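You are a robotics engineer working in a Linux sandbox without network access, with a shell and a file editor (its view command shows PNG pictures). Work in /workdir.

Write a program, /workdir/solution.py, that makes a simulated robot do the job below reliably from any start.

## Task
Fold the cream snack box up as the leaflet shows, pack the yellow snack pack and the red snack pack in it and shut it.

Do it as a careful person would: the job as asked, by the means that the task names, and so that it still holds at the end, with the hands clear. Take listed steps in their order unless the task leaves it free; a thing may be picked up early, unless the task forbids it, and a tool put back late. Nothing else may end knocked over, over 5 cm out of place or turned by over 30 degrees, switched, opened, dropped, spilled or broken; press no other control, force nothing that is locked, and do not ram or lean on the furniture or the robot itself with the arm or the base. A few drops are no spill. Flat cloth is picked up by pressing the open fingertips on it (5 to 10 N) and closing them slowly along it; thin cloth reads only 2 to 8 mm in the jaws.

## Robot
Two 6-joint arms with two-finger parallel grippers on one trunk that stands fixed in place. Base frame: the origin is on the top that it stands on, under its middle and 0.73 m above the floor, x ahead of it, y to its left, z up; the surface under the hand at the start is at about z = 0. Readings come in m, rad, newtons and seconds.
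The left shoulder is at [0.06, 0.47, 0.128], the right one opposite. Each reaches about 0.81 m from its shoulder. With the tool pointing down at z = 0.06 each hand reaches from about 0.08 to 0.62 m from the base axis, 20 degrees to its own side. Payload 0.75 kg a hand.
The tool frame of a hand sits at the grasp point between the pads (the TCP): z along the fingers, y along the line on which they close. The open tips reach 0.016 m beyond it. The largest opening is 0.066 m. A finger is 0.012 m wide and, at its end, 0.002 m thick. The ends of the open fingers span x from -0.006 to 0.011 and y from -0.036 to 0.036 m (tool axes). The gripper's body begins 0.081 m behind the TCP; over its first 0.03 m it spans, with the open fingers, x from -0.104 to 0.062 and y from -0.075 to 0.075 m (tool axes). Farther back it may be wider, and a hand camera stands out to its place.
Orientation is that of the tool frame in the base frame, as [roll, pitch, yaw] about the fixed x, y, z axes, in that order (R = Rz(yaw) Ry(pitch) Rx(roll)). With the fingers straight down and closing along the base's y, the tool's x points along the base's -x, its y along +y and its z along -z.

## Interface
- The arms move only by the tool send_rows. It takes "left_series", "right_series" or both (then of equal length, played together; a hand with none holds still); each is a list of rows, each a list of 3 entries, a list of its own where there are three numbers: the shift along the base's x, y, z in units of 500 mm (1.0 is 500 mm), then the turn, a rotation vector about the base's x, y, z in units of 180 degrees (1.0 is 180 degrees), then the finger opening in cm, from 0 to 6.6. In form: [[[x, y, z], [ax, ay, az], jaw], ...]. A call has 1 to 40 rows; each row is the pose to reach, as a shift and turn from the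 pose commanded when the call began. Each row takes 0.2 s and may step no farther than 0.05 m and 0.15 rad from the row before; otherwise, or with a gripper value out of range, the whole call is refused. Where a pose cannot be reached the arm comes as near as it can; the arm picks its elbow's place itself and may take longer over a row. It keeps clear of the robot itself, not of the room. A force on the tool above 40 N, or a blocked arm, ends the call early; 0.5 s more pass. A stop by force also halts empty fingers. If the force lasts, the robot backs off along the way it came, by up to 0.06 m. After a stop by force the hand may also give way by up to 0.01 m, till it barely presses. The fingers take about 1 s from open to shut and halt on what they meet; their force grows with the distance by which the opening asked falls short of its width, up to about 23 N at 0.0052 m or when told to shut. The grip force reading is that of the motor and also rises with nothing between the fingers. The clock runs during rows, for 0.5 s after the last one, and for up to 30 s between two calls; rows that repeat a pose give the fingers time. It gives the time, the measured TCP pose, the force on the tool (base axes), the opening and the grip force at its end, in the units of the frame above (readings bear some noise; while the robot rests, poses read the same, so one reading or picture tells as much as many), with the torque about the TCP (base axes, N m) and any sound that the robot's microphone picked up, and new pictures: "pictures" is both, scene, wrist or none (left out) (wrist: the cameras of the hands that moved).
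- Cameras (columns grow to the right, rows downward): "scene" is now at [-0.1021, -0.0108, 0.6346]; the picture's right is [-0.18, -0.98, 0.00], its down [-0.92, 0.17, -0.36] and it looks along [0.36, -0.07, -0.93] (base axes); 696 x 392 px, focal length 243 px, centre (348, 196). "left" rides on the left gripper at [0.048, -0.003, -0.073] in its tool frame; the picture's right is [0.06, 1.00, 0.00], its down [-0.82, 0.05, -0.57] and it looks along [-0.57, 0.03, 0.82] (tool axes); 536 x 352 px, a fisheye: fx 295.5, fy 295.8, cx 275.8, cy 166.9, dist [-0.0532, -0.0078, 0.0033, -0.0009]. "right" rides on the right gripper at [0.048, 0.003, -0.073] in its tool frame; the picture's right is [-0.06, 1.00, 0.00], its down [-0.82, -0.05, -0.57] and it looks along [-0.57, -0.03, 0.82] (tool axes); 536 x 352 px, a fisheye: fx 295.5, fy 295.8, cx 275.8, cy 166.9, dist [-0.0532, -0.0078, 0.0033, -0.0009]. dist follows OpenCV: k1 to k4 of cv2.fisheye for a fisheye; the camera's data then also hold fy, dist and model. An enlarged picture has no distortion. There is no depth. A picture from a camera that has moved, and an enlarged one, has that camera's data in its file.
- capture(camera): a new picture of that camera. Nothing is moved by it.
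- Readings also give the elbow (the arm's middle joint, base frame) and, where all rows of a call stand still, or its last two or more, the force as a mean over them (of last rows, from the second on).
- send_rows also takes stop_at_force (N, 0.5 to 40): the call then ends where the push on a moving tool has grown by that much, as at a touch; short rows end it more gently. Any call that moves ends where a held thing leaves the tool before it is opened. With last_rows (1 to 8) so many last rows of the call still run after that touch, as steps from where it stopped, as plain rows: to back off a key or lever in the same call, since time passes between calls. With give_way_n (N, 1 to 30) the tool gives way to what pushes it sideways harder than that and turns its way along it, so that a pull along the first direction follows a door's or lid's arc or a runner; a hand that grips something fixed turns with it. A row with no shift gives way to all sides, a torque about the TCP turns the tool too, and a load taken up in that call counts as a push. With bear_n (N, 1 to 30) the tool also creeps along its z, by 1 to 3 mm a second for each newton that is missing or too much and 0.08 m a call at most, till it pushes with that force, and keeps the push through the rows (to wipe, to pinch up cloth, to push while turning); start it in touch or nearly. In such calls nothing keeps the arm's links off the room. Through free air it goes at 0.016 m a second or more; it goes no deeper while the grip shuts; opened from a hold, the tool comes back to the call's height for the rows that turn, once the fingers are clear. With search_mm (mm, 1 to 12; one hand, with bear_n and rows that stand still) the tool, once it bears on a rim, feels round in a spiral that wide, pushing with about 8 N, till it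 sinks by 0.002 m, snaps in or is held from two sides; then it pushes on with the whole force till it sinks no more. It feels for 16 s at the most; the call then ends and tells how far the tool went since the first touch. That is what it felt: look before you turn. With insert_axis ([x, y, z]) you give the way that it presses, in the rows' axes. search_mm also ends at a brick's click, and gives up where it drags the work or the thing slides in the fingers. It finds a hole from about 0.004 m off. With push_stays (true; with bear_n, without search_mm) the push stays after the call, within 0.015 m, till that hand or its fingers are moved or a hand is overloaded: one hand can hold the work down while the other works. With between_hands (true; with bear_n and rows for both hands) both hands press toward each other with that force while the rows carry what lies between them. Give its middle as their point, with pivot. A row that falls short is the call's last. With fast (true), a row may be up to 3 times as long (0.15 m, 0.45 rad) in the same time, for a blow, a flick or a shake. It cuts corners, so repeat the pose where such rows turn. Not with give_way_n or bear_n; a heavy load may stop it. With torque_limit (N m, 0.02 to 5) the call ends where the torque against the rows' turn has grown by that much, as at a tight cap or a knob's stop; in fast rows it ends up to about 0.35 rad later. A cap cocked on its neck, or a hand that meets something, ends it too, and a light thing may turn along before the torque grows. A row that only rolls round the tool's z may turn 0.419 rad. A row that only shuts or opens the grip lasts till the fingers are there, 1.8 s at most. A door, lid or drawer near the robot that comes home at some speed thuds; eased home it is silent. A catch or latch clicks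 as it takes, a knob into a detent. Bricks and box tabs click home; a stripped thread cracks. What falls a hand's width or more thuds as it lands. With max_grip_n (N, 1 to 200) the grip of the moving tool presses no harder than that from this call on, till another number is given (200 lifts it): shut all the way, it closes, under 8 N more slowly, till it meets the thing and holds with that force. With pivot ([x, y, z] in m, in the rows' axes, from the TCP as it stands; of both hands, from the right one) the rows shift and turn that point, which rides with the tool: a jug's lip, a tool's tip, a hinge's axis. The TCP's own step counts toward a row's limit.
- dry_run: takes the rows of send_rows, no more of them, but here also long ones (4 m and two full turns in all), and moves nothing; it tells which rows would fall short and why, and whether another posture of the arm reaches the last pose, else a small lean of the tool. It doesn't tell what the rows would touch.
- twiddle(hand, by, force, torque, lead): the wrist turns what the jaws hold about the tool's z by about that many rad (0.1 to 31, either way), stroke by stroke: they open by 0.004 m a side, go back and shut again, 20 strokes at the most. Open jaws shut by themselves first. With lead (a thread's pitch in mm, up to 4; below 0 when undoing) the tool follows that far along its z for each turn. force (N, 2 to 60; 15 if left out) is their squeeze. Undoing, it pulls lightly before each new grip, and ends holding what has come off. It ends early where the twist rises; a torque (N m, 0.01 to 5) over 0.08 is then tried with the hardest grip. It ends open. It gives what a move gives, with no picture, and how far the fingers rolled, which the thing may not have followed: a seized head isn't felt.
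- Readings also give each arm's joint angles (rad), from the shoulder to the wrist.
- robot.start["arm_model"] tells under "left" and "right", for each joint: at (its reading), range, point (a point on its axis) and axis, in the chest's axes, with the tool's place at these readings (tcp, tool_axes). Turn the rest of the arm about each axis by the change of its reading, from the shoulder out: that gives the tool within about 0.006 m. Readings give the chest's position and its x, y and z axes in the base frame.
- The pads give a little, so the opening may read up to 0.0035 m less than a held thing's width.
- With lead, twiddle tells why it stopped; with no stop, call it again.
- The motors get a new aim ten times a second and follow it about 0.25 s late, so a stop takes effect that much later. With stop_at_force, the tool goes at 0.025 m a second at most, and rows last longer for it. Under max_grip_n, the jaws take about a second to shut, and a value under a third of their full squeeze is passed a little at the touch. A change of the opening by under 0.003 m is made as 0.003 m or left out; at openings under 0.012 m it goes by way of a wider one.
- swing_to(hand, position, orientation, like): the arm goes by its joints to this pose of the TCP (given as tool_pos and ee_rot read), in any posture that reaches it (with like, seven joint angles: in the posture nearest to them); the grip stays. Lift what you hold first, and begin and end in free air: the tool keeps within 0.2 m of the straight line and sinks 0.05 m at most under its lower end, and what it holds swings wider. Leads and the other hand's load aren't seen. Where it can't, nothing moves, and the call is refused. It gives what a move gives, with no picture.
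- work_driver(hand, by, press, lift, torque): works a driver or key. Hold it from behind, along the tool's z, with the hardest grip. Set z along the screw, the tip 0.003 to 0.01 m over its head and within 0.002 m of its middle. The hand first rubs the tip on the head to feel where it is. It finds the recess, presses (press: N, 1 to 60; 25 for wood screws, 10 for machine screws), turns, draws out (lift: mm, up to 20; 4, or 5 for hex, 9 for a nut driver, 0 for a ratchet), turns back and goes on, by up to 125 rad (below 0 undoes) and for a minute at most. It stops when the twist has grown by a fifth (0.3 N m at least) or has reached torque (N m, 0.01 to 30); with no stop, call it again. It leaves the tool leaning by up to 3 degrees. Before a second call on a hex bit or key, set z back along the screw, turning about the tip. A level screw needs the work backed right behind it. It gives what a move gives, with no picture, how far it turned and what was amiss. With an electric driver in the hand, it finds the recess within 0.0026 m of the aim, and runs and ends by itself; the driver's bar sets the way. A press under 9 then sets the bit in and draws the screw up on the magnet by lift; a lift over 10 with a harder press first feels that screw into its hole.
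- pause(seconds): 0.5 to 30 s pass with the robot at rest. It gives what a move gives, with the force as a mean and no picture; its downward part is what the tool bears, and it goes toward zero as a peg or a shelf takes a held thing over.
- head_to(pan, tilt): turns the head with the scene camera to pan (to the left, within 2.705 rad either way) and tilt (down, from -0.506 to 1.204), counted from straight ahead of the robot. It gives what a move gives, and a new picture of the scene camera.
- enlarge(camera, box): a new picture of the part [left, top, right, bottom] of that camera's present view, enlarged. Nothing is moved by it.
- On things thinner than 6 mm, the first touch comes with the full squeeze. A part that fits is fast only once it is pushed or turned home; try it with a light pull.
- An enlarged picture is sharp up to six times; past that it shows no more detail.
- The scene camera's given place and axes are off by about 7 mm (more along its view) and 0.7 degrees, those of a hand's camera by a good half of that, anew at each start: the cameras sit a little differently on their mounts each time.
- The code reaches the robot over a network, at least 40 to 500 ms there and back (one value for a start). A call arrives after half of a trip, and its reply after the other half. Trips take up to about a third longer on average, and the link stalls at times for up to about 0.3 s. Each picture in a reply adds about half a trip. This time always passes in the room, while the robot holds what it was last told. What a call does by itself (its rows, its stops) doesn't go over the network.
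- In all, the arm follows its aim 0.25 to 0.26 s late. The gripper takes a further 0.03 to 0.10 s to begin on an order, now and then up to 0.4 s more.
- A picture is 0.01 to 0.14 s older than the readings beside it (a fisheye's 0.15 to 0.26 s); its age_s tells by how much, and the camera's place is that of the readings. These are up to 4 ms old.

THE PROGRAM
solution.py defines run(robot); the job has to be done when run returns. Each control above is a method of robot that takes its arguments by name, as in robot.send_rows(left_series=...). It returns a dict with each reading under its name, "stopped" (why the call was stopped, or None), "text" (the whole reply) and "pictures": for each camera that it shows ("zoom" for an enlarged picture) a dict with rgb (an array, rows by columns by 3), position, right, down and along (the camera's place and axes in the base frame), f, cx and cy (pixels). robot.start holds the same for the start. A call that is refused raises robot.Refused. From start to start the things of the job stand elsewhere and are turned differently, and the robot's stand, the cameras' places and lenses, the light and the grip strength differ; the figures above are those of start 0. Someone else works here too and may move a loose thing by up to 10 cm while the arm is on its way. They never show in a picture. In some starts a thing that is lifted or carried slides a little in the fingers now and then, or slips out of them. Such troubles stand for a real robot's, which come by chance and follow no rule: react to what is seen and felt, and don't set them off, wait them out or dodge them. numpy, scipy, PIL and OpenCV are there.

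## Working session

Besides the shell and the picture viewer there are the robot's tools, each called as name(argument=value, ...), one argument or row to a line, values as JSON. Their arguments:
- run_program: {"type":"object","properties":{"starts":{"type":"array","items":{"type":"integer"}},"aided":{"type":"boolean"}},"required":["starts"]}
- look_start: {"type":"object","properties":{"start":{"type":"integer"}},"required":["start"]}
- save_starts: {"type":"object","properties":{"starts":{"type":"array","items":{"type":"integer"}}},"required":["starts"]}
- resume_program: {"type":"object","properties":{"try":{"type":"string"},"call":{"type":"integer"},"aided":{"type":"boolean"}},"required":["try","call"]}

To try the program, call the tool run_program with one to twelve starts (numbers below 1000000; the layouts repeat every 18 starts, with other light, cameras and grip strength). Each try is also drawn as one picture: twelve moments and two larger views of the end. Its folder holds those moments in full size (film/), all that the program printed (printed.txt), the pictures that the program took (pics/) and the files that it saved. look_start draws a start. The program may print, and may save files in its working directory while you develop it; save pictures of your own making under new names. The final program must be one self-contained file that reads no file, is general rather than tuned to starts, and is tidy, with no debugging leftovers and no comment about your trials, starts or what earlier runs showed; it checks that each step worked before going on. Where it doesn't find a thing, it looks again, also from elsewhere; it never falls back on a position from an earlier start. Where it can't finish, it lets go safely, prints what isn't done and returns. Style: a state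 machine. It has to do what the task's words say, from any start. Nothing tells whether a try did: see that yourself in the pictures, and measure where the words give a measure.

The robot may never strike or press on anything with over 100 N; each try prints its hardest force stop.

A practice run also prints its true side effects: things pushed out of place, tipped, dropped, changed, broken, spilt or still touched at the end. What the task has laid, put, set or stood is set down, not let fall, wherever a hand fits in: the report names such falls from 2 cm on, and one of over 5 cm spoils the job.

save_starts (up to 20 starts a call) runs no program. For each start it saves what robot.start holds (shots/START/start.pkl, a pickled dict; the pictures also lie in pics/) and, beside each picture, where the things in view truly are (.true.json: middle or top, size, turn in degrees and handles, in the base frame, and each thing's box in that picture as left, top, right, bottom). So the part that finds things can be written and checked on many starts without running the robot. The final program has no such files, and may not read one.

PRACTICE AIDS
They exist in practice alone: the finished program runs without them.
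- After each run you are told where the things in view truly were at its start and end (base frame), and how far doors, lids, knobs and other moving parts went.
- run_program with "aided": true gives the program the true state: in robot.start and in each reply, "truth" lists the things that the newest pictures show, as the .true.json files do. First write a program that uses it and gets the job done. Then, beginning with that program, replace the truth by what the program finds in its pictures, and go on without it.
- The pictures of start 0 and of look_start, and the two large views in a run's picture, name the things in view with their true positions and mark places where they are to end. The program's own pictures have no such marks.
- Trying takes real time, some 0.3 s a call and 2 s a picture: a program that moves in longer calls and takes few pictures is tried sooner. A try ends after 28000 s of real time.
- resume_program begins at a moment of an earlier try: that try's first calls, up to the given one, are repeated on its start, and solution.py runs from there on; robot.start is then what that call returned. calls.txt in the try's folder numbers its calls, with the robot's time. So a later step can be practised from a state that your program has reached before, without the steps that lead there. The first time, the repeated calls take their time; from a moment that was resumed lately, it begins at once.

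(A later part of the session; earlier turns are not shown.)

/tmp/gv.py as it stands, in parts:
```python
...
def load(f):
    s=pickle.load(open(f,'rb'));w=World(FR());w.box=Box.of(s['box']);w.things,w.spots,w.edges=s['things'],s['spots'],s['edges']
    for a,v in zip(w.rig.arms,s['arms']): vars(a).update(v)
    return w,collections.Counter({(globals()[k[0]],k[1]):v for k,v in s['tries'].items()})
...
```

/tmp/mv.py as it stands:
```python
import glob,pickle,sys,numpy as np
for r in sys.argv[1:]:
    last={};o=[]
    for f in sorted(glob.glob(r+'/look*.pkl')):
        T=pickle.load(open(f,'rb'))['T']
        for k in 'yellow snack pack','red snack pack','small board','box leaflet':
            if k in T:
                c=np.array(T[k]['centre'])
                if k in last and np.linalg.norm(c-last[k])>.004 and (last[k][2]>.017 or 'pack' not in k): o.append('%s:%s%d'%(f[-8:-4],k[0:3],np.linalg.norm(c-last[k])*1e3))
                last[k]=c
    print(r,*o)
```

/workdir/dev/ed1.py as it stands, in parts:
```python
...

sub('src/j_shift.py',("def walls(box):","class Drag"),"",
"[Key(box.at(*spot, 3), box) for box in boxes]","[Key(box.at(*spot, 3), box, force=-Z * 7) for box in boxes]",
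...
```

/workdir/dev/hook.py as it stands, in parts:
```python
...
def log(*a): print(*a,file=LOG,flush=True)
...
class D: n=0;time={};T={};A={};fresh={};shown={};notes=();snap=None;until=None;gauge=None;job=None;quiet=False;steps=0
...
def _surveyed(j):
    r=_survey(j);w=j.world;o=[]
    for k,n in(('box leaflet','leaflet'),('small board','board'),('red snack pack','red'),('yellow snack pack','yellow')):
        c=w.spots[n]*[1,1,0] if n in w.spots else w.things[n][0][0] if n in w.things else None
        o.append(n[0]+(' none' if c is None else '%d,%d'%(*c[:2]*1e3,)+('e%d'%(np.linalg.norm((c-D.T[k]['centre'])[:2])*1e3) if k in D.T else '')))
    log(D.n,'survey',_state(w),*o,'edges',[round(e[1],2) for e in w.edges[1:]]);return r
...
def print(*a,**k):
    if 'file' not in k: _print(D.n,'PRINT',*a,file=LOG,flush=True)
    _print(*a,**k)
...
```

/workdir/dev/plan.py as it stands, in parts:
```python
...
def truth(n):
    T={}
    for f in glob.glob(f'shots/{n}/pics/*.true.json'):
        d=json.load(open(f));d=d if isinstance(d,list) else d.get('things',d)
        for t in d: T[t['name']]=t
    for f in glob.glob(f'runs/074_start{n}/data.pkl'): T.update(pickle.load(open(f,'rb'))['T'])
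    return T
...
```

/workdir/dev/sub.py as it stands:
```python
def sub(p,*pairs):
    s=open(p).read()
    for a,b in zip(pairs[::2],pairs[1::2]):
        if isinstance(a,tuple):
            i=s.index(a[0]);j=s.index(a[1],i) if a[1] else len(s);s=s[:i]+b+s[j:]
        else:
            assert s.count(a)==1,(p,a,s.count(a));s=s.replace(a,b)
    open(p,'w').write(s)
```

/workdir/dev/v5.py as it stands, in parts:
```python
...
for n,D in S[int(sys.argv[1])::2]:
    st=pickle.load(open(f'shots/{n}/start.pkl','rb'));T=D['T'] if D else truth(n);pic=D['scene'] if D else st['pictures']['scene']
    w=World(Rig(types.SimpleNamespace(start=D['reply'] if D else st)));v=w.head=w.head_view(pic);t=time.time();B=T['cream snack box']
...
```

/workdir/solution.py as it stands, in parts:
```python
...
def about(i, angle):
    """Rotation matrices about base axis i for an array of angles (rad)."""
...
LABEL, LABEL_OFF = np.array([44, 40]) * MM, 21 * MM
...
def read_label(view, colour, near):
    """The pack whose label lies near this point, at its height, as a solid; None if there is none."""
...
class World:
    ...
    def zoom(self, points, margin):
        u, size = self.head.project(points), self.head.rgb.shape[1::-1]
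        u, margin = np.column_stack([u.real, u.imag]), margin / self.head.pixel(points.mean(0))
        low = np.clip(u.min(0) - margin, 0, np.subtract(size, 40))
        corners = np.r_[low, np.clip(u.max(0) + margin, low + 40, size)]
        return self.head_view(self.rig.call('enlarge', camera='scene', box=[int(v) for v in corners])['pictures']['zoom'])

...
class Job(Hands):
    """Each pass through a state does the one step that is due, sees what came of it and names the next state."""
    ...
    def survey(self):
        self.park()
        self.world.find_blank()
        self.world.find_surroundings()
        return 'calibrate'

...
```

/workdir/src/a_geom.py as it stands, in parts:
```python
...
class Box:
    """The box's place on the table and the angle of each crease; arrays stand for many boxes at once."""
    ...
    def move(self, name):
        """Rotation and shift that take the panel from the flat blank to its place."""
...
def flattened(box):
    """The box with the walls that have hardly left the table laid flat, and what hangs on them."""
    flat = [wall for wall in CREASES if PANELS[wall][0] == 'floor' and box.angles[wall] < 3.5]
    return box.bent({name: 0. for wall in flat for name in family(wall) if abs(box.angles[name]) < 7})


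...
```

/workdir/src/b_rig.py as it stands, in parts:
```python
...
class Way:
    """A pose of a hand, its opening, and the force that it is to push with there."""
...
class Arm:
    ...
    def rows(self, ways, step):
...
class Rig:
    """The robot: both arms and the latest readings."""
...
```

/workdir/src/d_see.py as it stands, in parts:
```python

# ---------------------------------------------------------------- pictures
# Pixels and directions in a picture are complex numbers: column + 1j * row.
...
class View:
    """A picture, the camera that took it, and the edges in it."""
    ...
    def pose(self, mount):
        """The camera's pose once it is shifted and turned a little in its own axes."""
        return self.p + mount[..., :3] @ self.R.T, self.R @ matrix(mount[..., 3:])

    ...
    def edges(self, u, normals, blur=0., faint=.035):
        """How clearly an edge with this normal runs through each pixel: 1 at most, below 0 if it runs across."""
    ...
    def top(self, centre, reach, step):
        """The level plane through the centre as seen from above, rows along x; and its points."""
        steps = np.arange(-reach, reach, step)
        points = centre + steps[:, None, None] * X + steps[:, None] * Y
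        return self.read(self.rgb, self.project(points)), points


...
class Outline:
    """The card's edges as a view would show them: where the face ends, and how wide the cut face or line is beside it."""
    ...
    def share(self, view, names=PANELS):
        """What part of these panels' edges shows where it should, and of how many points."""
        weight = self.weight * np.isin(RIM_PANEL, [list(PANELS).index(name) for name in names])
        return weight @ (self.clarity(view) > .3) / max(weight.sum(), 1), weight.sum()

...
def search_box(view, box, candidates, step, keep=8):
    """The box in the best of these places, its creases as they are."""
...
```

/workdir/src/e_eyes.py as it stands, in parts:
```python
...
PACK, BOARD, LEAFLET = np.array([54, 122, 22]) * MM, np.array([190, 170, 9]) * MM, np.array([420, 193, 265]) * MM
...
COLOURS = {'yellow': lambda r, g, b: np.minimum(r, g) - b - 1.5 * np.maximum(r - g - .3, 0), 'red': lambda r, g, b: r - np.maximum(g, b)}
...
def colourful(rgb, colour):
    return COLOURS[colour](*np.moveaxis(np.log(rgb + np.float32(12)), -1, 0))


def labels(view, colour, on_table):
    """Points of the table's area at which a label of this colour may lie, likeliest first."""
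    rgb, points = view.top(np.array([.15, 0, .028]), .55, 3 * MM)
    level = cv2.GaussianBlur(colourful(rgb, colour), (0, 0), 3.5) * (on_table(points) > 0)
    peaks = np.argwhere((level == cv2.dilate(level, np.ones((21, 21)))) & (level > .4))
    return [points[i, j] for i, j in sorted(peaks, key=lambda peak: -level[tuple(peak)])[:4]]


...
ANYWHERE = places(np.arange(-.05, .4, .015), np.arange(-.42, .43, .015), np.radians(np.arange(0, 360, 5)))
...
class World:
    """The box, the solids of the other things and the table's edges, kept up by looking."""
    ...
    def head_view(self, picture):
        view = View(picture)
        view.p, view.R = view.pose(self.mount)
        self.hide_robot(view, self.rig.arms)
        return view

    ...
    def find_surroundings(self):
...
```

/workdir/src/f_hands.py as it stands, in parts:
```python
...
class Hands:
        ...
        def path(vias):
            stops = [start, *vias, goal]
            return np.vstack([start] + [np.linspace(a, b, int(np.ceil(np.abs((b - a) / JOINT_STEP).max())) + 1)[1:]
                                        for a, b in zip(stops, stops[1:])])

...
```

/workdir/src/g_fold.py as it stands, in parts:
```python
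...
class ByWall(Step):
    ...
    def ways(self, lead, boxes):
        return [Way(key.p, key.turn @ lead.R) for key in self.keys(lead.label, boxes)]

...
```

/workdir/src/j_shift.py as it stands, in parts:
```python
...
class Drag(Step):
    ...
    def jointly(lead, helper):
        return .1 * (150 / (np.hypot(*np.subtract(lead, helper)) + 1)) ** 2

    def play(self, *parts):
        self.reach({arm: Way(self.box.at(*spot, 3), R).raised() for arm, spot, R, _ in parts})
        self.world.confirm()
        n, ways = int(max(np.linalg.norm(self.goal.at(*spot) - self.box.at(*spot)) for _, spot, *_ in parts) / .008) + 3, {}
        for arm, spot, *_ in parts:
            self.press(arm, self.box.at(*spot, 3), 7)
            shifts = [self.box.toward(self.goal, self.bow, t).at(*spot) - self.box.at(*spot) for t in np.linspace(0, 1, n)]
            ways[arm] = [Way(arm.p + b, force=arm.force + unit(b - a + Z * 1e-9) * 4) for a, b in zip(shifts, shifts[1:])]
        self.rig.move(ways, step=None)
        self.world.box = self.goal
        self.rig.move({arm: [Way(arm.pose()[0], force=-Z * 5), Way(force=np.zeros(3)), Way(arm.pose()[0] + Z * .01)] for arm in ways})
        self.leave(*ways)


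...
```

```bash
cd /workdir; export OMP_NUM_THREADS=1 OPENBLAS_NUM_THREADS=1; sed -i 's/for name in family(wall) if abs(box.angles\[name\]) < 7})/for name in family(wall) if abs(box.angles[name]) < 15})/' src/a_geom.py; grep -n "< 15" src/a_geom.py; python /tmp/mv.py runs/087_*; grep -n -A12 "Pack yellow" runs/087_start43/log.txt | cut -c1-170; sed -n 1,40p runs/087_start40/log.txt | cut -c1-150
```

```text
228:    return box.bent({name: 0. for wall in flat for name in family(wall) if abs(box.angles[name]) < 15})
runs/087_start29 0641:yel278 0683:red201
runs/087_start36 0596:yel269 0622:red290
runs/087_start38 0737:yel160 0766:red323
runs/087_start40 0814:yel395 0856:red286
runs/087_start43 0665:yel270 0683:red69 0707:red336
runs/087_start85
79:645 Pack yellow 0.0 l[0 0]
80-651     seen [ 0.4 -0.3  0. ] -0.2 l [-217.5 -204.6   64.8] e [ 0.  -0.  -0.2] F [ 0.5 -1.  -1.1] w66 
81-658     over l [-35.7  12.2  85.2] e [0.3 0.2 0.2] F [2.8 5.2 1.9] w53 
82-665   look B32? @178,-65,-141 e5,-2,-0.7 0.90 
83-669 Pack red 0.4 l[2 2]
84-677 PRINT While packing the snack packs: the red snack pack is not where it was
85-683   look @178,-65,-141 e5,-1,-0.7 0.89 
86-687 Pack red 0.2 l[2 2]
87-692     seen [ 0.3 -0.6  0. ] -0.6 l [-211.1 -243.4   58.9] e [ 1.5 -0.3  0.8] F [0.2 1.5 0.6] w66 
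88-700     over l [36.4 12.5 84.9] e [ 0.4  0.5 -0.1] F [2.1 3.9 1.2] w53 
89-707   look @178,-65,-141 e4,-1,-0.7 0.90 
90-715 Carry for Shut L to 184,-109,-36 15.0 r[0 0]
91-733   look B29(31) @186,-111,-37 e3,-3,-1.0 0.92 
11 survey @32,-188,144 e1,-3,-0.1 l410,-84e4 b35,235 r57,196e5 y12,277e6 edges []
110   look @32,-188,144 e1,-3,-0.1 1.00 
  cal l 11 off [-1.1  0.3 -0.3  3.9 -2.  -0.5] shift [-9.4 -6.3 -1.1] cam [2.1 2.3 4.8] miss 0.7 1.2
  cal r 10 off [ 0.4 -0.5  0.1 -0.8  1.3 -2.2] shift [ 4.3 -2.5  0.6] cam [ 4.7 -1.6  4.4] miss 1.6 2.2
110 Drag for Raise left side a little to 110,-199,-175 27.7 l[0 0] r[0 0]
125   look @84,-196,167 e0,-3,0.6 0.96 
125 Raise left side a little 0.2 r[1 0] l[1 3]
142   look L0(9) LW0(-10) @79,-197,164 e1,-3,0.5 0.93 
142 Drag for Raise left side a little to 85,-149,110 104.3 l[-2  2] r[0 0]
154   look LW0(-10) @64,-176,141 e1,-3,-0.1 0.99 
154 Drag for Raise left side a little to 120,-199,-173 3.4 l[1 3] r[0 0]
167   look LW0(-10) @101,-198,164 e0,-3,-0.3 0.95 
167 Raise left side a little 0.4 r[2 0] l[1 3]
183   look L-0(9) LW0(-12) @97,-201,161 e1,-2,0.6 0.96 
183 Drag for Raise LS to 80,-164,101b70 84.3 l[1 3] r[0 0]
196   look LW0(-12) @63,-171,132 e1,-2,-0.2 0.99 
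196 Raise LS 2.0 r[1 0] l[2 7]
214   look LW0(-12) @63,-170,132 e0,-3,-0.1 1.00 
214 Drag for Raise left side a little to 110,-214,177 2.7 l[-1  3] r[0 0]
226   look LW0(-12) @86,-205,153 e1,-2,-0.3 0.99 
226 Raise left side a little 0.9 r[1 0] l[-1  3]
242   look LS3 LW0(-12) @84,-206,151 e1,-2,0.4 0.99 
242 Drag for Raise left side a little to 120,-184,-163 3.3 r[0 0] l[-1  3]
255   look @121,-202,171 e1,-3,-0.3 0.84 
255 Raise left side a little 0.3 r[1 0] l[1 3]
271   look LS13 @116,-203,169 e0,-2,0.4 0.93 
271 Raise LS 0.1 r[1 0] l[-1  3]
297   look LS88 LF-15 LB-15 @115,-204,168 e0,-3,0.5 0.91 
297 Carry for Raise right side a little to 155,-199,-176 5.9 r[0 0]
309   look @154,-202,-175 e0,-2,0.2 0.93 
309 Raise right side a little 0.3 r[-1  0] l[3 5]
327   look RS9 @157,-202,-174 e-1,-2,0.3 0.89 
327 Raise RS 0.4 r[-1  0] l[3 5]
351   look RS91 RF-26 RB-26 @158,-202,-174 e0,-3,0.4 0.88 
351 Ear LB 0.1 r[1 0] l[0 3]
367   look LS74 LB85 @158,-202,-174 e0,-3,0.6 0.92 
367 Carry for Ear RB to 80,-174,-174 3.2 r[0 0]
381   look @79,-173,-173 e0,-2,0.1 0.92 
381 Ear RB 0.1 r[-1  2] l[2 2]
397   look RS81(87) RB87(83) @78,-173,-173 e0,-3,0.1 0.84 
```

```bash
cd /workdir; for d in runs/08[2-7]_*; do awk -v d=$d '/look/{if(f){match($0,/@[-0-9,]*/);print d, prev, "->", goal, "got", substr($0,RSTART,RLENGTH);f=0};match($0,/@[-0-9,]*/);prev=substr($0,RSTART,RLENGTH)} /Drag for/{f=1;goal=$0;sub(/.* to /,"",goal)}' $d/log.txt; done
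```

```text
runs/082_start31 @99,-253,-168 -> 70,-139,-168 1.0 l[ 3 -1] r[0 0] got @82,-154,-165
runs/082_start31 @79,-154,-165 -> 70,-189,-174 0.9 r[0 0] l[2 2] got @70,-184,-170
runs/082_start4 @35,-180,145 -> 120,-189,-169 19.7 l[0 0] r[0 0] got @94,-186,173
runs/083_start11 @95,-191,163 -> 169,-300,-151 79.7 l[-1  3] r[0 0] got @152,-290,-162
runs/083_start17 @114,-250,144 -> 184,-214,153 6.2 l[0 0] r[0 0] got @170,-216,148
runs/083_start17 @170,-216,148 -> 180,-199,88 101.3 l[-3  1] r[ 0 -3] got @175,-229,113
runs/083_start17 @178,-227,110 -> 155,-209,161 3.3 l[-4  4] r[0 0] got @120,-222,118
runs/083_start17 @120,-222,118 -> 145,-199,154 2.8 l[-2  3] r[0 0] got @145,-225,129
runs/084_start28 @55,-185,178 -> 159,-184,157 2.3 l[3 2] r[0 0] got @148,-179,161
runs/084_start30 @113,-268,165 -> 134,-199,-173 1.7 l[-1  3] r[-1  3] got @134,-204,179
runs/084_start49 @93,-249,-168 -> 70,-184,-174 1.7 l[3 1] r[0 0] got @84,-196,-169
runs/086_start22 @30,-191,145 -> 110,-214,-179 31.6 r[0 0] l[0 0] got @83,-205,167
runs/086_start32 @193,69,-7 -> 155,60,-82b20 9.6 l[0 0] r[-2  2] got @163,75,-67
runs/086_start52 @95,-147,-162 -> 145,-199,167 2.7 l[3 1] r[0 0] got @141,-192,176
runs/086_start67 @95,-246,-168 -> 85,-199,167 1.7 l[0 0] r[0 0] got @99,-213,177
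runs/087_start40 @32,-188,144 -> 110,-199,-175 27.7 l[0 0] r[0 0] got @84,-196,167
runs/087_start40 @79,-197,164 -> 85,-149,110 104.3 l[-2  2] r[0 0] got @64,-176,141
runs/087_start40 @64,-176,141 -> 120,-199,-173 3.4 l[1 3] r[0 0] got @101,-198,164
runs/087_start40 @97,-201,161 -> 80,-164,101b70 84.3 l[1 3] r[0 0] got @63,-171,132
runs/087_start40 @63,-170,132 -> 110,-214,177 2.7 l[-1  3] r[0 0] got @86,-205,153
runs/087_start40 @84,-206,151 -> 120,-184,-163 3.3 r[0 0] l[-1  3] got @121,-202,171
runs/087_start85 @89,-245,-168 -> 80,-184,-173 1.2 l[3 1] r[0 0] got @84,-189,-170awk: fatal: cannot open file `runs/085_start28/log.txt' for reading: No such file or directory
```

```bash
cd /workdir; PYTHONPATH=dev python - <<'E'
from sub import sub
sub('src/j_shift.py',
"return .1 * (150 / (np.hypot","return .2 * (150 / (np.hypot",
"""        self.rig.move(ways, step=None)
        self.world.box = self.goal
""","""        self.rig.move(ways, step=None)
        self.world.box = self.goal
        for _ in range(2):
            self.rig.move({arm: [Way(arm.p + (path[-1].p - arm.pose()[0]) * [.8, .8, 0])] for arm, path in ways.items()}, step=.008)
""")
E
```

```text
(no output)
```

save_starts(
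  starts=[100,101,102,103,104,105,106,107,108,109,110,111,112,113,114,115,116,117,118,119],
)

```text
shots/100: start.pkl, pics/000_scene.true.json, pics/000_right.true.json, pics/000_left.true.json
shots/101: start.pkl, pics/000_scene.true.json, pics/000_right.true.json, pics/000_left.true.json
shots/102: start.pkl, pics/000_scene.true.json, pics/000_right.true.json, pics/000_left.true.json
shots/103: start.pkl, pics/000_scene.true.json, pics/000_right.true.json, pics/000_left.true.json
shots/104: start.pkl, pics/000_scene.true.json, pics/000_right.true.json, pics/000_left.true.json
shots/105: start.pkl, pics/000_scene.true.json, pics/000_right.true.json, pics/000_left.true.json
shots/106: start.pkl, pics/000_scene.true.json, pics/000_right.true.json, pics/000_left.true.json
shots/107: start.pkl, pics/000_scene.true.json, pics/000_right.true.json, pics/000_left.true.json
shots/108: start.pkl, pics/000_scene.true.json, pics/000_right.true.json, pics/000_left.true.json
shots/109: start.pkl, pics/000_scene.true.json, pics/000_right.true.json, pics/000_left.true.json
shots/110: start.pkl, pics/000_scene.true.json, pics/000_right.true.json, pics/000_left.true.json
shots/111: start.pkl, pics/000_scene.true.json, pics/000_right.true.json, pics/000_left.true.json
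shots/112: start.pkl, pics/000_scene.true.json, pics/000_right.true.json, pics/000_left.true.json
shots/113: start.pkl, pics/000_scene.true.json, pics/000_right.true.json, pics/000_left.true.json
shots/114: start.pkl, pics/000_scene.true.json, pics/000_right.true.json, pics/000_left.true.json
shots/115: start.pkl, pics/000_scene.true.json, pics/000_right.true.json, pics/000_left.true.json
shots/116: start.pkl, pics/000_scene.true.json, pics/000_right.true.json, pics/000_left.true.json
shots/117: start.pkl, pics/000_scene.true.json, pics/000_right.true.json, pics/000_left.true.json
shots/118: start.pkl, pics/000_scene.true.json, pics/000_right.true.json, pics/000_left.true.json
shots/119: start.pkl, pics/000_scene.true.json, pics/000_right.true.json, pics/000_left.true.json
```

save_starts(
  starts=[120,121,122,123,124,125,126,127,128,129,130,131,132,133,134,135,136,137,138,139],
)

```text
shots/120: start.pkl, pics/000_scene.true.json, pics/000_right.true.json, pics/000_left.true.json
shots/121: start.pkl, pics/000_scene.true.json, pics/000_right.true.json, pics/000_left.true.json
shots/122: start.pkl, pics/000_scene.true.json, pics/000_right.true.json, pics/000_left.true.json
shots/123: start.pkl, pics/000_scene.true.json, pics/000_right.true.json, pics/000_left.true.json
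shots/124: start.pkl, pics/000_scene.true.json, pics/000_right.true.json, pics/000_left.true.json
shots/125: start.pkl, pics/000_scene.true.json, pics/000_right.true.json, pics/000_left.true.json
shots/126: start.pkl, pics/000_scene.true.json, pics/000_right.true.json, pics/000_left.true.json
shots/127: start.pkl, pics/000_scene.true.json, pics/000_right.true.json, pics/000_left.true.json
shots/128: start.pkl, pics/000_scene.true.json, pics/000_right.true.json, pics/000_left.true.json
shots/129: start.pkl, pics/000_scene.true.json, pics/000_right.true.json, pics/000_left.true.json
shots/130: start.pkl, pics/000_scene.true.json, pics/000_right.true.json, pics/000_left.true.json
shots/131: start.pkl, pics/000_scene.true.json, pics/000_right.true.json, pics/000_left.true.json
shots/132: start.pkl, pics/000_scene.true.json, pics/000_right.true.json, pics/000_left.true.json
shots/133: start.pkl, pics/000_scene.true.json, pics/000_right.true.json, pics/000_left.true.json
shots/134: start.pkl, pics/000_scene.true.json, pics/000_right.true.json, pics/000_left.true.json
shots/135: start.pkl, pics/000_scene.true.json, pics/000_right.true.json, pics/000_left.true.json
shots/136: start.pkl, pics/000_scene.true.json, pics/000_right.true.json, pics/000_left.true.json
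shots/137: start.pkl, pics/000_scene.true.json, pics/000_right.true.json, pics/000_left.true.json
shots/138: start.pkl, pics/000_scene.true.json, pics/000_right.true.json, pics/000_left.true.json
shots/139: start.pkl, pics/000_scene.true.json, pics/000_right.true.json, pics/000_left.true.json
```

save_starts(
  starts=[140,141,142,143,144,145,146,147,148,149,150,151,152,153,154,155,156,157,158,159],
)

```text
shots/140: start.pkl, pics/000_scene.true.json, pics/000_right.true.json, pics/000_left.true.json
shots/141: start.pkl, pics/000_scene.true.json, pics/000_right.true.json, pics/000_left.true.json
shots/142: start.pkl, pics/000_scene.true.json, pics/000_right.true.json, pics/000_left.true.json
shots/143: start.pkl, pics/000_scene.true.json, pics/000_right.true.json, pics/000_left.true.json
shots/144: start.pkl, pics/000_scene.true.json, pics/000_right.true.json, pics/000_left.true.json
shots/145: start.pkl, pics/000_scene.true.json, pics/000_right.true.json, pics/000_left.true.json
shots/146: start.pkl, pics/000_scene.true.json, pics/000_right.true.json, pics/000_left.true.json
shots/147: start.pkl, pics/000_scene.true.json, pics/000_right.true.json, pics/000_left.true.json
shots/148: start.pkl, pics/000_scene.true.json, pics/000_right.true.json, pics/000_left.true.json
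shots/149: start.pkl, pics/000_scene.true.json, pics/000_right.true.json, pics/000_left.true.json
shots/150: start.pkl, pics/000_scene.true.json, pics/000_right.true.json, pics/000_left.true.json
shots/151: start.pkl, pics/000_scene.true.json, pics/000_right.true.json, pics/000_left.true.json
shots/152: start.pkl, pics/000_scene.true.json, pics/000_right.true.json, pics/000_left.true.json
shots/153: start.pkl, pics/000_scene.true.json, pics/000_right.true.json, pics/000_left.true.json
shots/154: start.pkl, pics/000_scene.true.json, pics/000_right.true.json, pics/000_left.true.json
shots/155: start.pkl, pics/000_scene.true.json, pics/000_right.true.json, pics/000_left.true.json
shots/156: start.pkl, pics/000_scene.true.json, pics/000_right.true.json, pics/000_left.true.json
shots/157: start.pkl, pics/000_scene.true.json, pics/000_right.true.json, pics/000_left.true.json
shots/158: start.pkl, pics/000_scene.true.json, pics/000_right.true.json, pics/000_left.true.json
shots/159: start.pkl, pics/000_scene.true.json, pics/000_right.true.json, pics/000_left.true.json
```

```bash
cd /workdir; python - <<'E'
import cv2,numpy as np
ims=[]
for n in range(100,160):
    im=cv2.resize(cv2.imread(f'shots/{n}/pics/000_scene.png'),(261,147),interpolation=cv2.INTER_AREA);cv2.putText(im,f'{n}/{n%18}',(2,14),0,.5,(0,0,255),2);ims.append(im)
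cv2.imwrite('pics/a.png',np.vstack([np.hstack(ims[i:i+6]) for i in range(0,60,6)]))
E
```

```text
(no output)
```

View /workdir/pics/a.png

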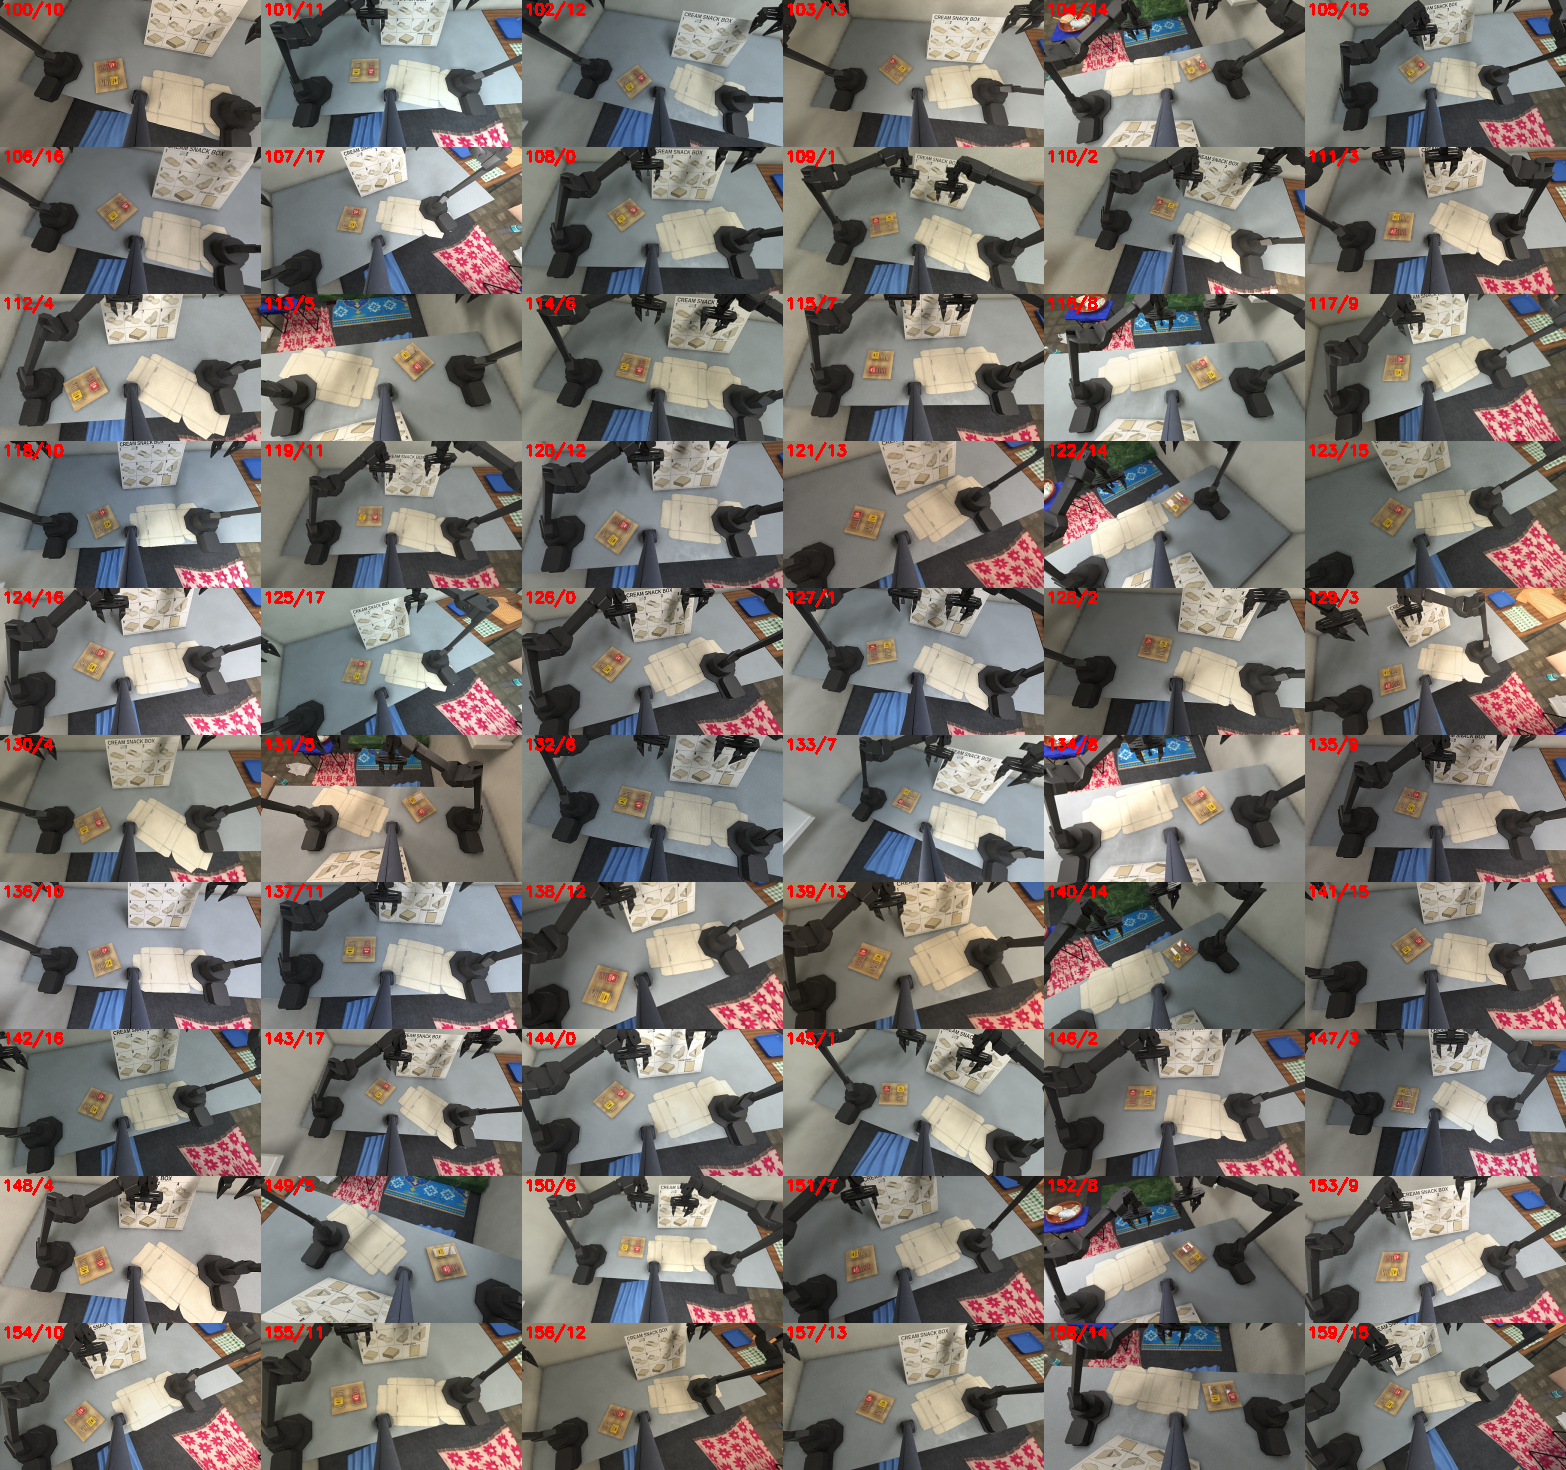

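```bash
cd /workdir; export OMP_NUM_THREADS=1 OPENBLAS_NUM_THREADS=1; cat > /tmp/g1.py <<'E'
import sys;sys.path.insert(0,'dev')
from plan import *
import types
ims=[];rows=[]
for n in range(100,160):
    st=pickle.load(open(f'shots/{n}/start.pkl','rb'));T=truth(n);v=View(st['pictures']['scene'])
    if 'red snack pack' not in T or 'yellow snack pack' not in T: print(n,'no truth');continue
    c=(np.array(T['red snack pack']['centre'])+T['yellow snack pack']['centre'])/2+Z*.011
    rgb,_=v.top(c,.1,.001);o=[n,n%18]
    for col in COLOURS:
        t=T[col+' snack pack'];p=np.array(t['centre'])+Z*.011
        found=labels(v,col,lambda p:np.ones(p.shape[:-1]));d=[np.linalg.norm((f-p)[:2]) for f in found]
        k=[i for i,x in enumerate(d) if x<.04]
        o.append(col[0]+(str(k[0]) if k else '-')+':%.2f'%(np.quantile(colourful(v.top(found[k[0]],.06,.0005)[0],col),.95) if k else 0))
    rows.append(o);im=np.ascontiguousarray(rgb[...,::-1]);cv2.putText(im,' '.join(map(str,o)),(2,12),0,.4,(255,0,0),1);ims.append(im)
ims+=[0*ims[0]]*(-len(ims)%8)
cv2.imwrite('pics/a.png',np.vstack([np.hstack(ims[i:i+8]) for i in range(0,len(ims),8)]))
E
python /tmp/g1.py
```

```text
(no output)
```

View /workdir/pics/a.png

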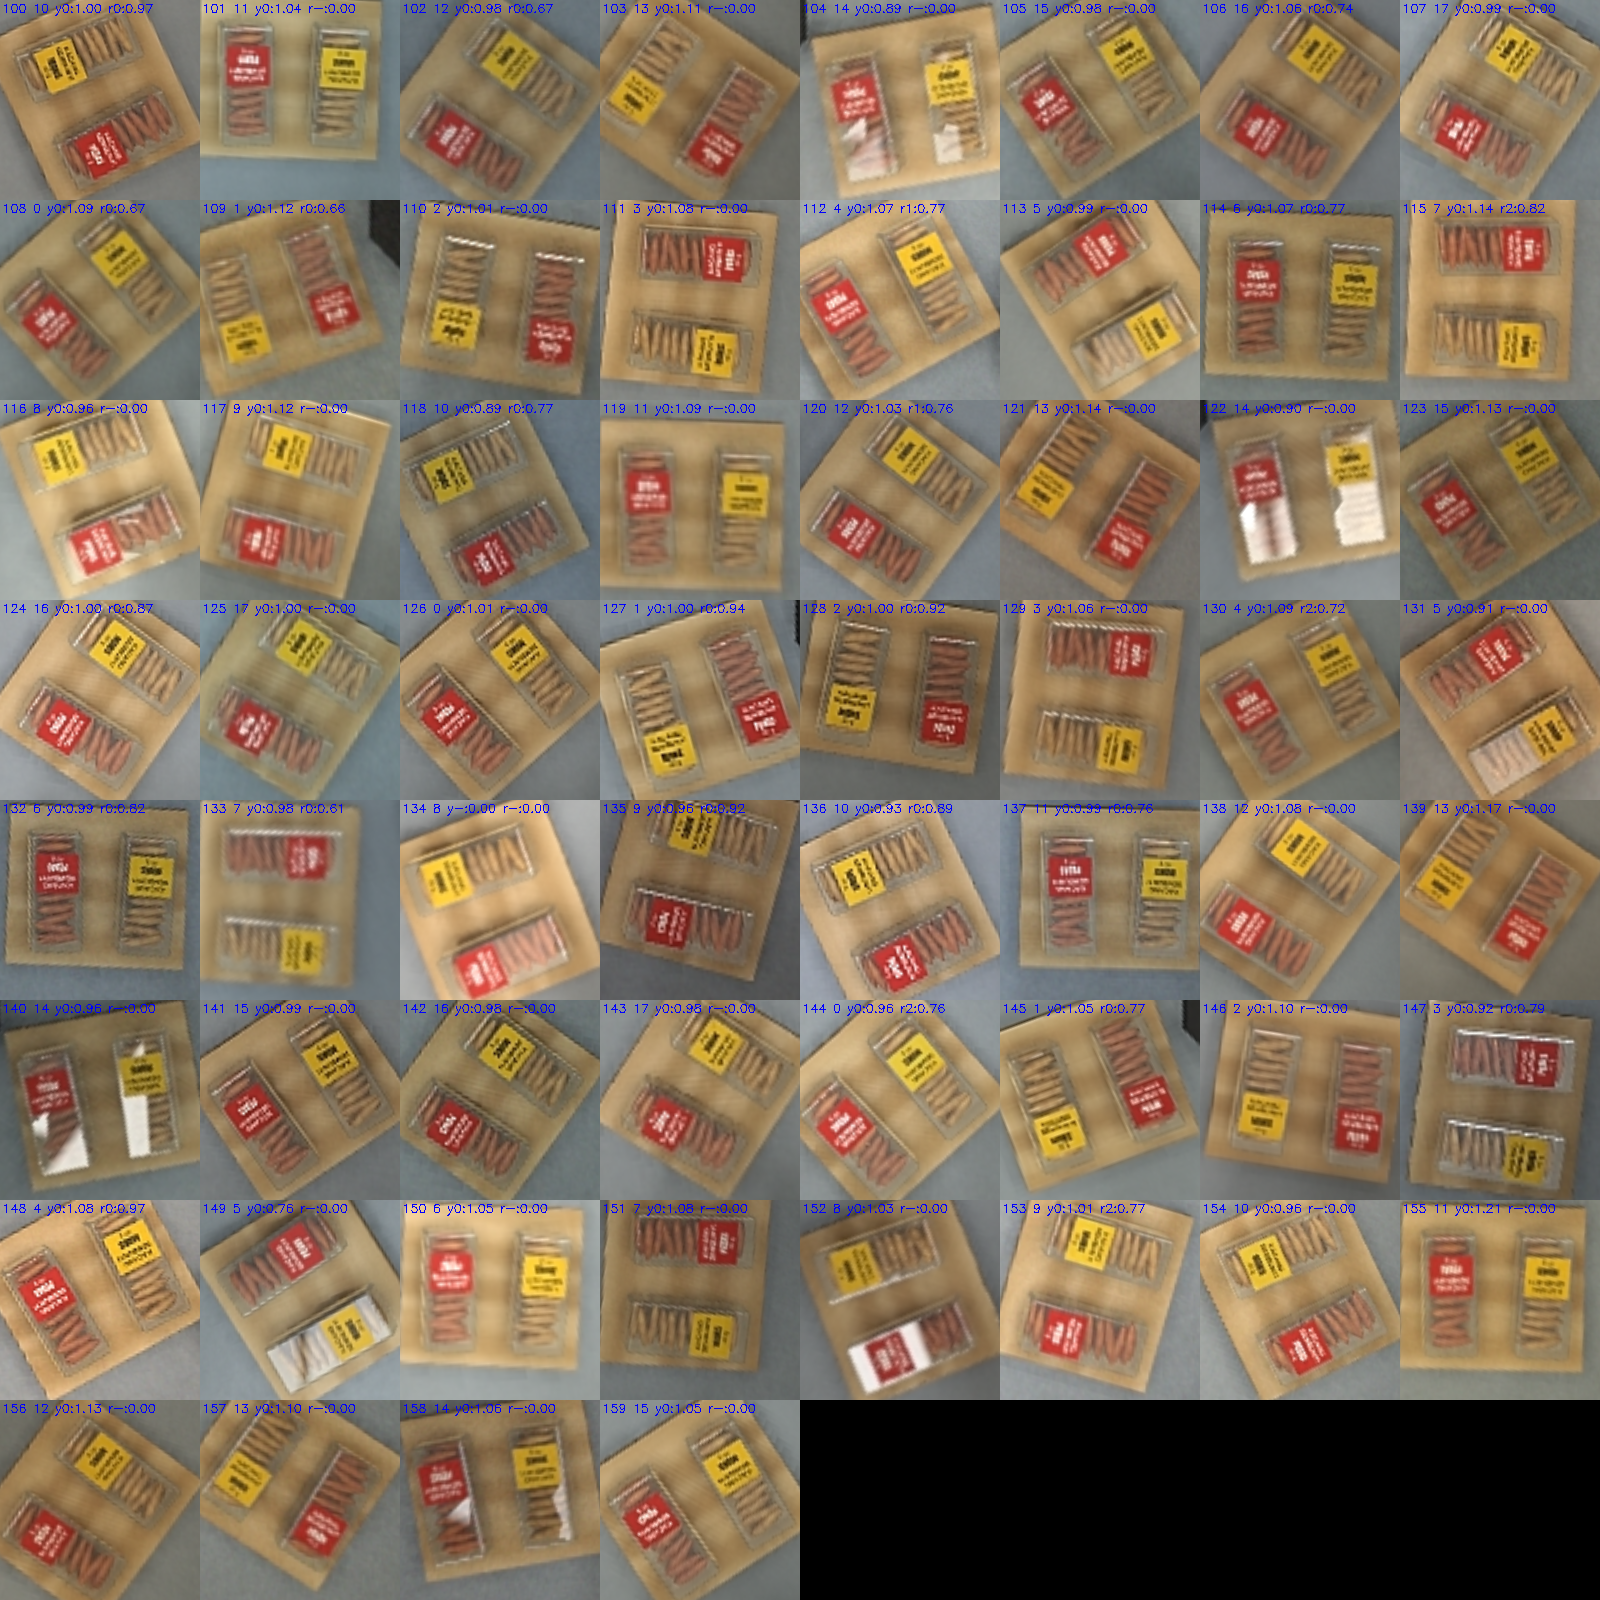

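```bash
cd /workdir; export OMP_NUM_THREADS=1 OPENBLAS_NUM_THREADS=1; cat > /tmp/g2.py <<'E'
import sys;sys.path.insert(0,'dev')
from plan import *
import types
for n in range(100+int(sys.argv[1]),160,2):
    st=pickle.load(open(f'shots/{n}/start.pkl','rb'));T=truth(n)
    w=World(Rig(types.SimpleNamespace(start=st)));v=w.head=w.head_view(st['pictures']['scene']);B=T.get('cream snack box')
    b=w.box=search_box(v,Box(.15,0.,0.),ANYWHERE,.015,40);o=[n,n%18,'box e%.0f %.2f'%(np.linalg.norm(b.centre-B['centre'])*1e3 if B else -1,Outline(v,b).share(v)[0])]
    w.wide=lambda pan=None:v
    def fp(col):
        t=T[col+' snack pack'];p=np.array(t['centre'])+Z*.011;w.things[col]=[(p,np.eye(3),PACK/2)]
        found=labels(v,col,w.on_table);k=[i for i,f in enumerate(found) if np.linalg.norm((f-p)[:2])<.045]
        o.append(col[0]+(str(k[0]) if k else '-')+':%.2f'%(np.quantile(colourful(v.top(found[k[0]],.06,.0005)[0],col),.95) if k else 0))
    w.find_pack=fp;w.find_surroundings()
    o.append([round(float(e[1]),2) for e in w.edges[1:]])
    for k,nm in('box leaflet','leaflet'),('small board','board'):
        o.append(nm[0]+('none' if nm not in w.spots else '%d'%(np.linalg.norm(w.spots[nm][:2]-T[k]['centre'][:2])*1e3) if k in T else '?')+'R'*(len(w.things.get(nm,[]))>(3 if nm=='leaflet' else 1)))
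    print(*o,flush=True)
E
(timeout 570 python /tmp/g2.py 0 > /tmp/r1.txt 2>&1 & timeout 570 python /tmp/g2.py 1 > /tmp/r2.txt 2>&1; wait); sort /tmp/r1.txt /tmp/r2.txt
```

```text
100 10 box e3 1.00 y0:1.00 r0:0.97 [] l4 b?
101 11 box e15 0.96 y0:1.04 r0:0.67 [] l15 b14
102 12 box e12 0.93 y0:0.98 r0:0.67 [] l19 b?
103 13 box e9 0.95 y0:1.11 r0:0.72 [] l11 b?
104 14 box e12 0.96 y0:0.89 r0:0.65 [0.34] lnone b14
105 15 box e6 0.98 y0:0.98 r0:0.67 [] l8 b4
106 16 box e7 0.98 y0:1.06 r0:0.74 [] l4 b7
107 17 box e10 0.96 y0:0.99 r0:0.77 [] l4 b5
108 0 box e7 0.98 y0:1.09 r0:0.67 [] l6 b5
109 1 box e11 0.97 y0:1.12 r0:0.66 [] l16 b18
110 2 box e11 0.96 y0:1.01 r0:0.72 [] l15 b11
111 3 box e8 0.98 y0:1.08 r0:0.86 [] l9 b4
112 4 box e13 0.81 y0:1.07 r0:0.77 [] l20 b9
113 5 box e12 0.67 y0:0.99 r1:0.75 [0.33] lnone b9
114 6 box e8 0.98 y0:1.07 r0:0.77 [] l10 b6
115 7 box e4 0.90 y0:1.14 r0:0.82 [] l5 b5
116 8 box e10 0.90 y0:0.96 r0:0.62 [0.37, 0.37] lnone b6
117 9 box e3 0.95 y0:1.12 r0:0.71 [] l3 b5
118 10 box e17 0.95 y0:0.89 r0:0.77 [] l15 b?
119 11 box e12 0.90 y0:1.09 r0:0.70 [] l25 b15
120 12 box e5 0.96 y0:1.03 r0:0.76 [] l4 b6
121 13 box e5 0.95 y0:1.14 r0:0.83 [] l5 b5
122 14 box e10 0.98 y0:0.90 r0:0.63 [0.32] lnone b9
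123 15 box e4 0.97 y0:1.13 r0:0.73 [] l3 b1
124 16 box e12 0.98 y0:1.00 r0:0.87 [] l14 b7
125 17 box e6 0.96 y0:1.00 r0:0.64 [] l6 b5
126 0 box e3 1.00 y0:1.01 r0:0.90 [] l5 b3
127 1 box e11 0.87 y0:1.00 r0:0.94 [] l21 b12
128 2 box e5 0.96 y0:1.00 r0:0.92 [] l3 b9
129 3 box e6 0.96 y0:1.06 r0:0.81 [] l7 b2
130 4 box e8 0.97 y0:1.09 r0:0.72 [] l7 b?
131 5 box e5 0.97 y0:0.91 r1:0.85 [0.33] lnone b6
132 6 box e10 0.74 y0:0.99 r0:0.82 [] l11 b6
133 7 box e10 0.93 y0:0.98 r0:0.61 [] l11 b18
134 8 box e20 0.70 y-:0.00 r-:0.00 [0.4, 0.4] lnone b21
135 9 box e17 0.87 y0:0.96 r0:0.92 [] l9 b19
136 10 box e14 0.93 y0:0.93 r0:0.89 [] l19 b?
137 11 box e24 0.79 y0:0.99 r0:0.76 [] l26 b16
138 12 box e12 0.93 y0:1.08 r0:0.81 [] l16 b11
139 13 box e9 0.97 y0:1.17 r0:0.80 [] l8 b12
140 14 box e7 0.96 y0:0.96 r0:0.68 [0.33] lnone b5
141 15 box e8 0.99 y0:0.99 r0:0.88 [] l9 b?
142 16 box e5 0.91 y0:0.98 r0:0.81 [] l5 b4
143 17 box e14 0.92 y0:0.98 r0:0.74 [] l26 b10
144 0 box e10 0.89 y0:0.96 r0:0.76 [] l24 b11
145 1 box e3 0.99 y0:1.05 r0:0.77 [] l1 b8
146 2 box e11 0.94 y0:1.10 r0:0.76 [] l13 b14
147 3 box e9 0.97 y0:0.92 r0:0.79 [] l10 b11
148 4 box e9 0.91 y0:1.08 r0:0.97 [] l3 b10
149 5 box e5 0.98 y0:0.76 r0:0.71 [0.33] lnone b3
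150 6 box e5 0.94 y0:1.05 r0:0.67 [] l4 b6
151 7 box e18 0.95 y0:1.08 r0:0.81 [] l20 b16
152 8 box e11 0.96 y0:1.03 r3:0.51 [0.38, 0.38] lnone b8
153 9 box e8 0.98 y0:1.01 r0:0.77 [] l5 b7
154 10 box e9 0.97 y0:0.96 r0:0.85 [] l11 b6
155 11 box e5 0.96 y0:1.21 r0:0.77 [] l5 b2
156 12 box e12 0.94 y0:1.13 r0:0.80 [] l13 b?
157 13 box e9 0.97 y0:1.10 r0:0.76 [] l7 b?
158 14 box e8 0.97 y0:1.06 r0:0.75 [0.32] lnone b6
159 15 box e10 0.97 y0:1.05 r0:0.81 [] l16 b12
```

```bash
cd /workdir; cat > dev/s1.py <<'E'
def run(robot):
    j=Job(World(Rig(robot)));w=j.world;out=[]
    try: j.survey()
    except Retry as e: log('FAIL',e)
    for pan in 0,.5,-.5,1.,-1.:
        wide=w.wide(pan)
        for c in COLOURS:
            t=D.T[c+' snack pack'];p=np.array(t['centre'])+about(2,np.radians(t['yaw']))@[0,-LABEL_OFF,.011];v=w.zoom(p[None],.07)
            r=read_label(v,c,p);k=[i for i,f in enumerate(labels(wide,c,w.on_table)) if np.linalg.norm((f-p)[:2])<.035]
            log(pan,c,k,'none' if r is None else (r[0]-t['centre'])*1e3);out.append((pan,c,p,t,v.picture,v.p,v.R))
    _p.dump(out,open('labels.pkl','wb'))
E
cat src/[a-y]_*.py dev/hook.py dev/s1.py > solution.py
```

```text
(no output)
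```

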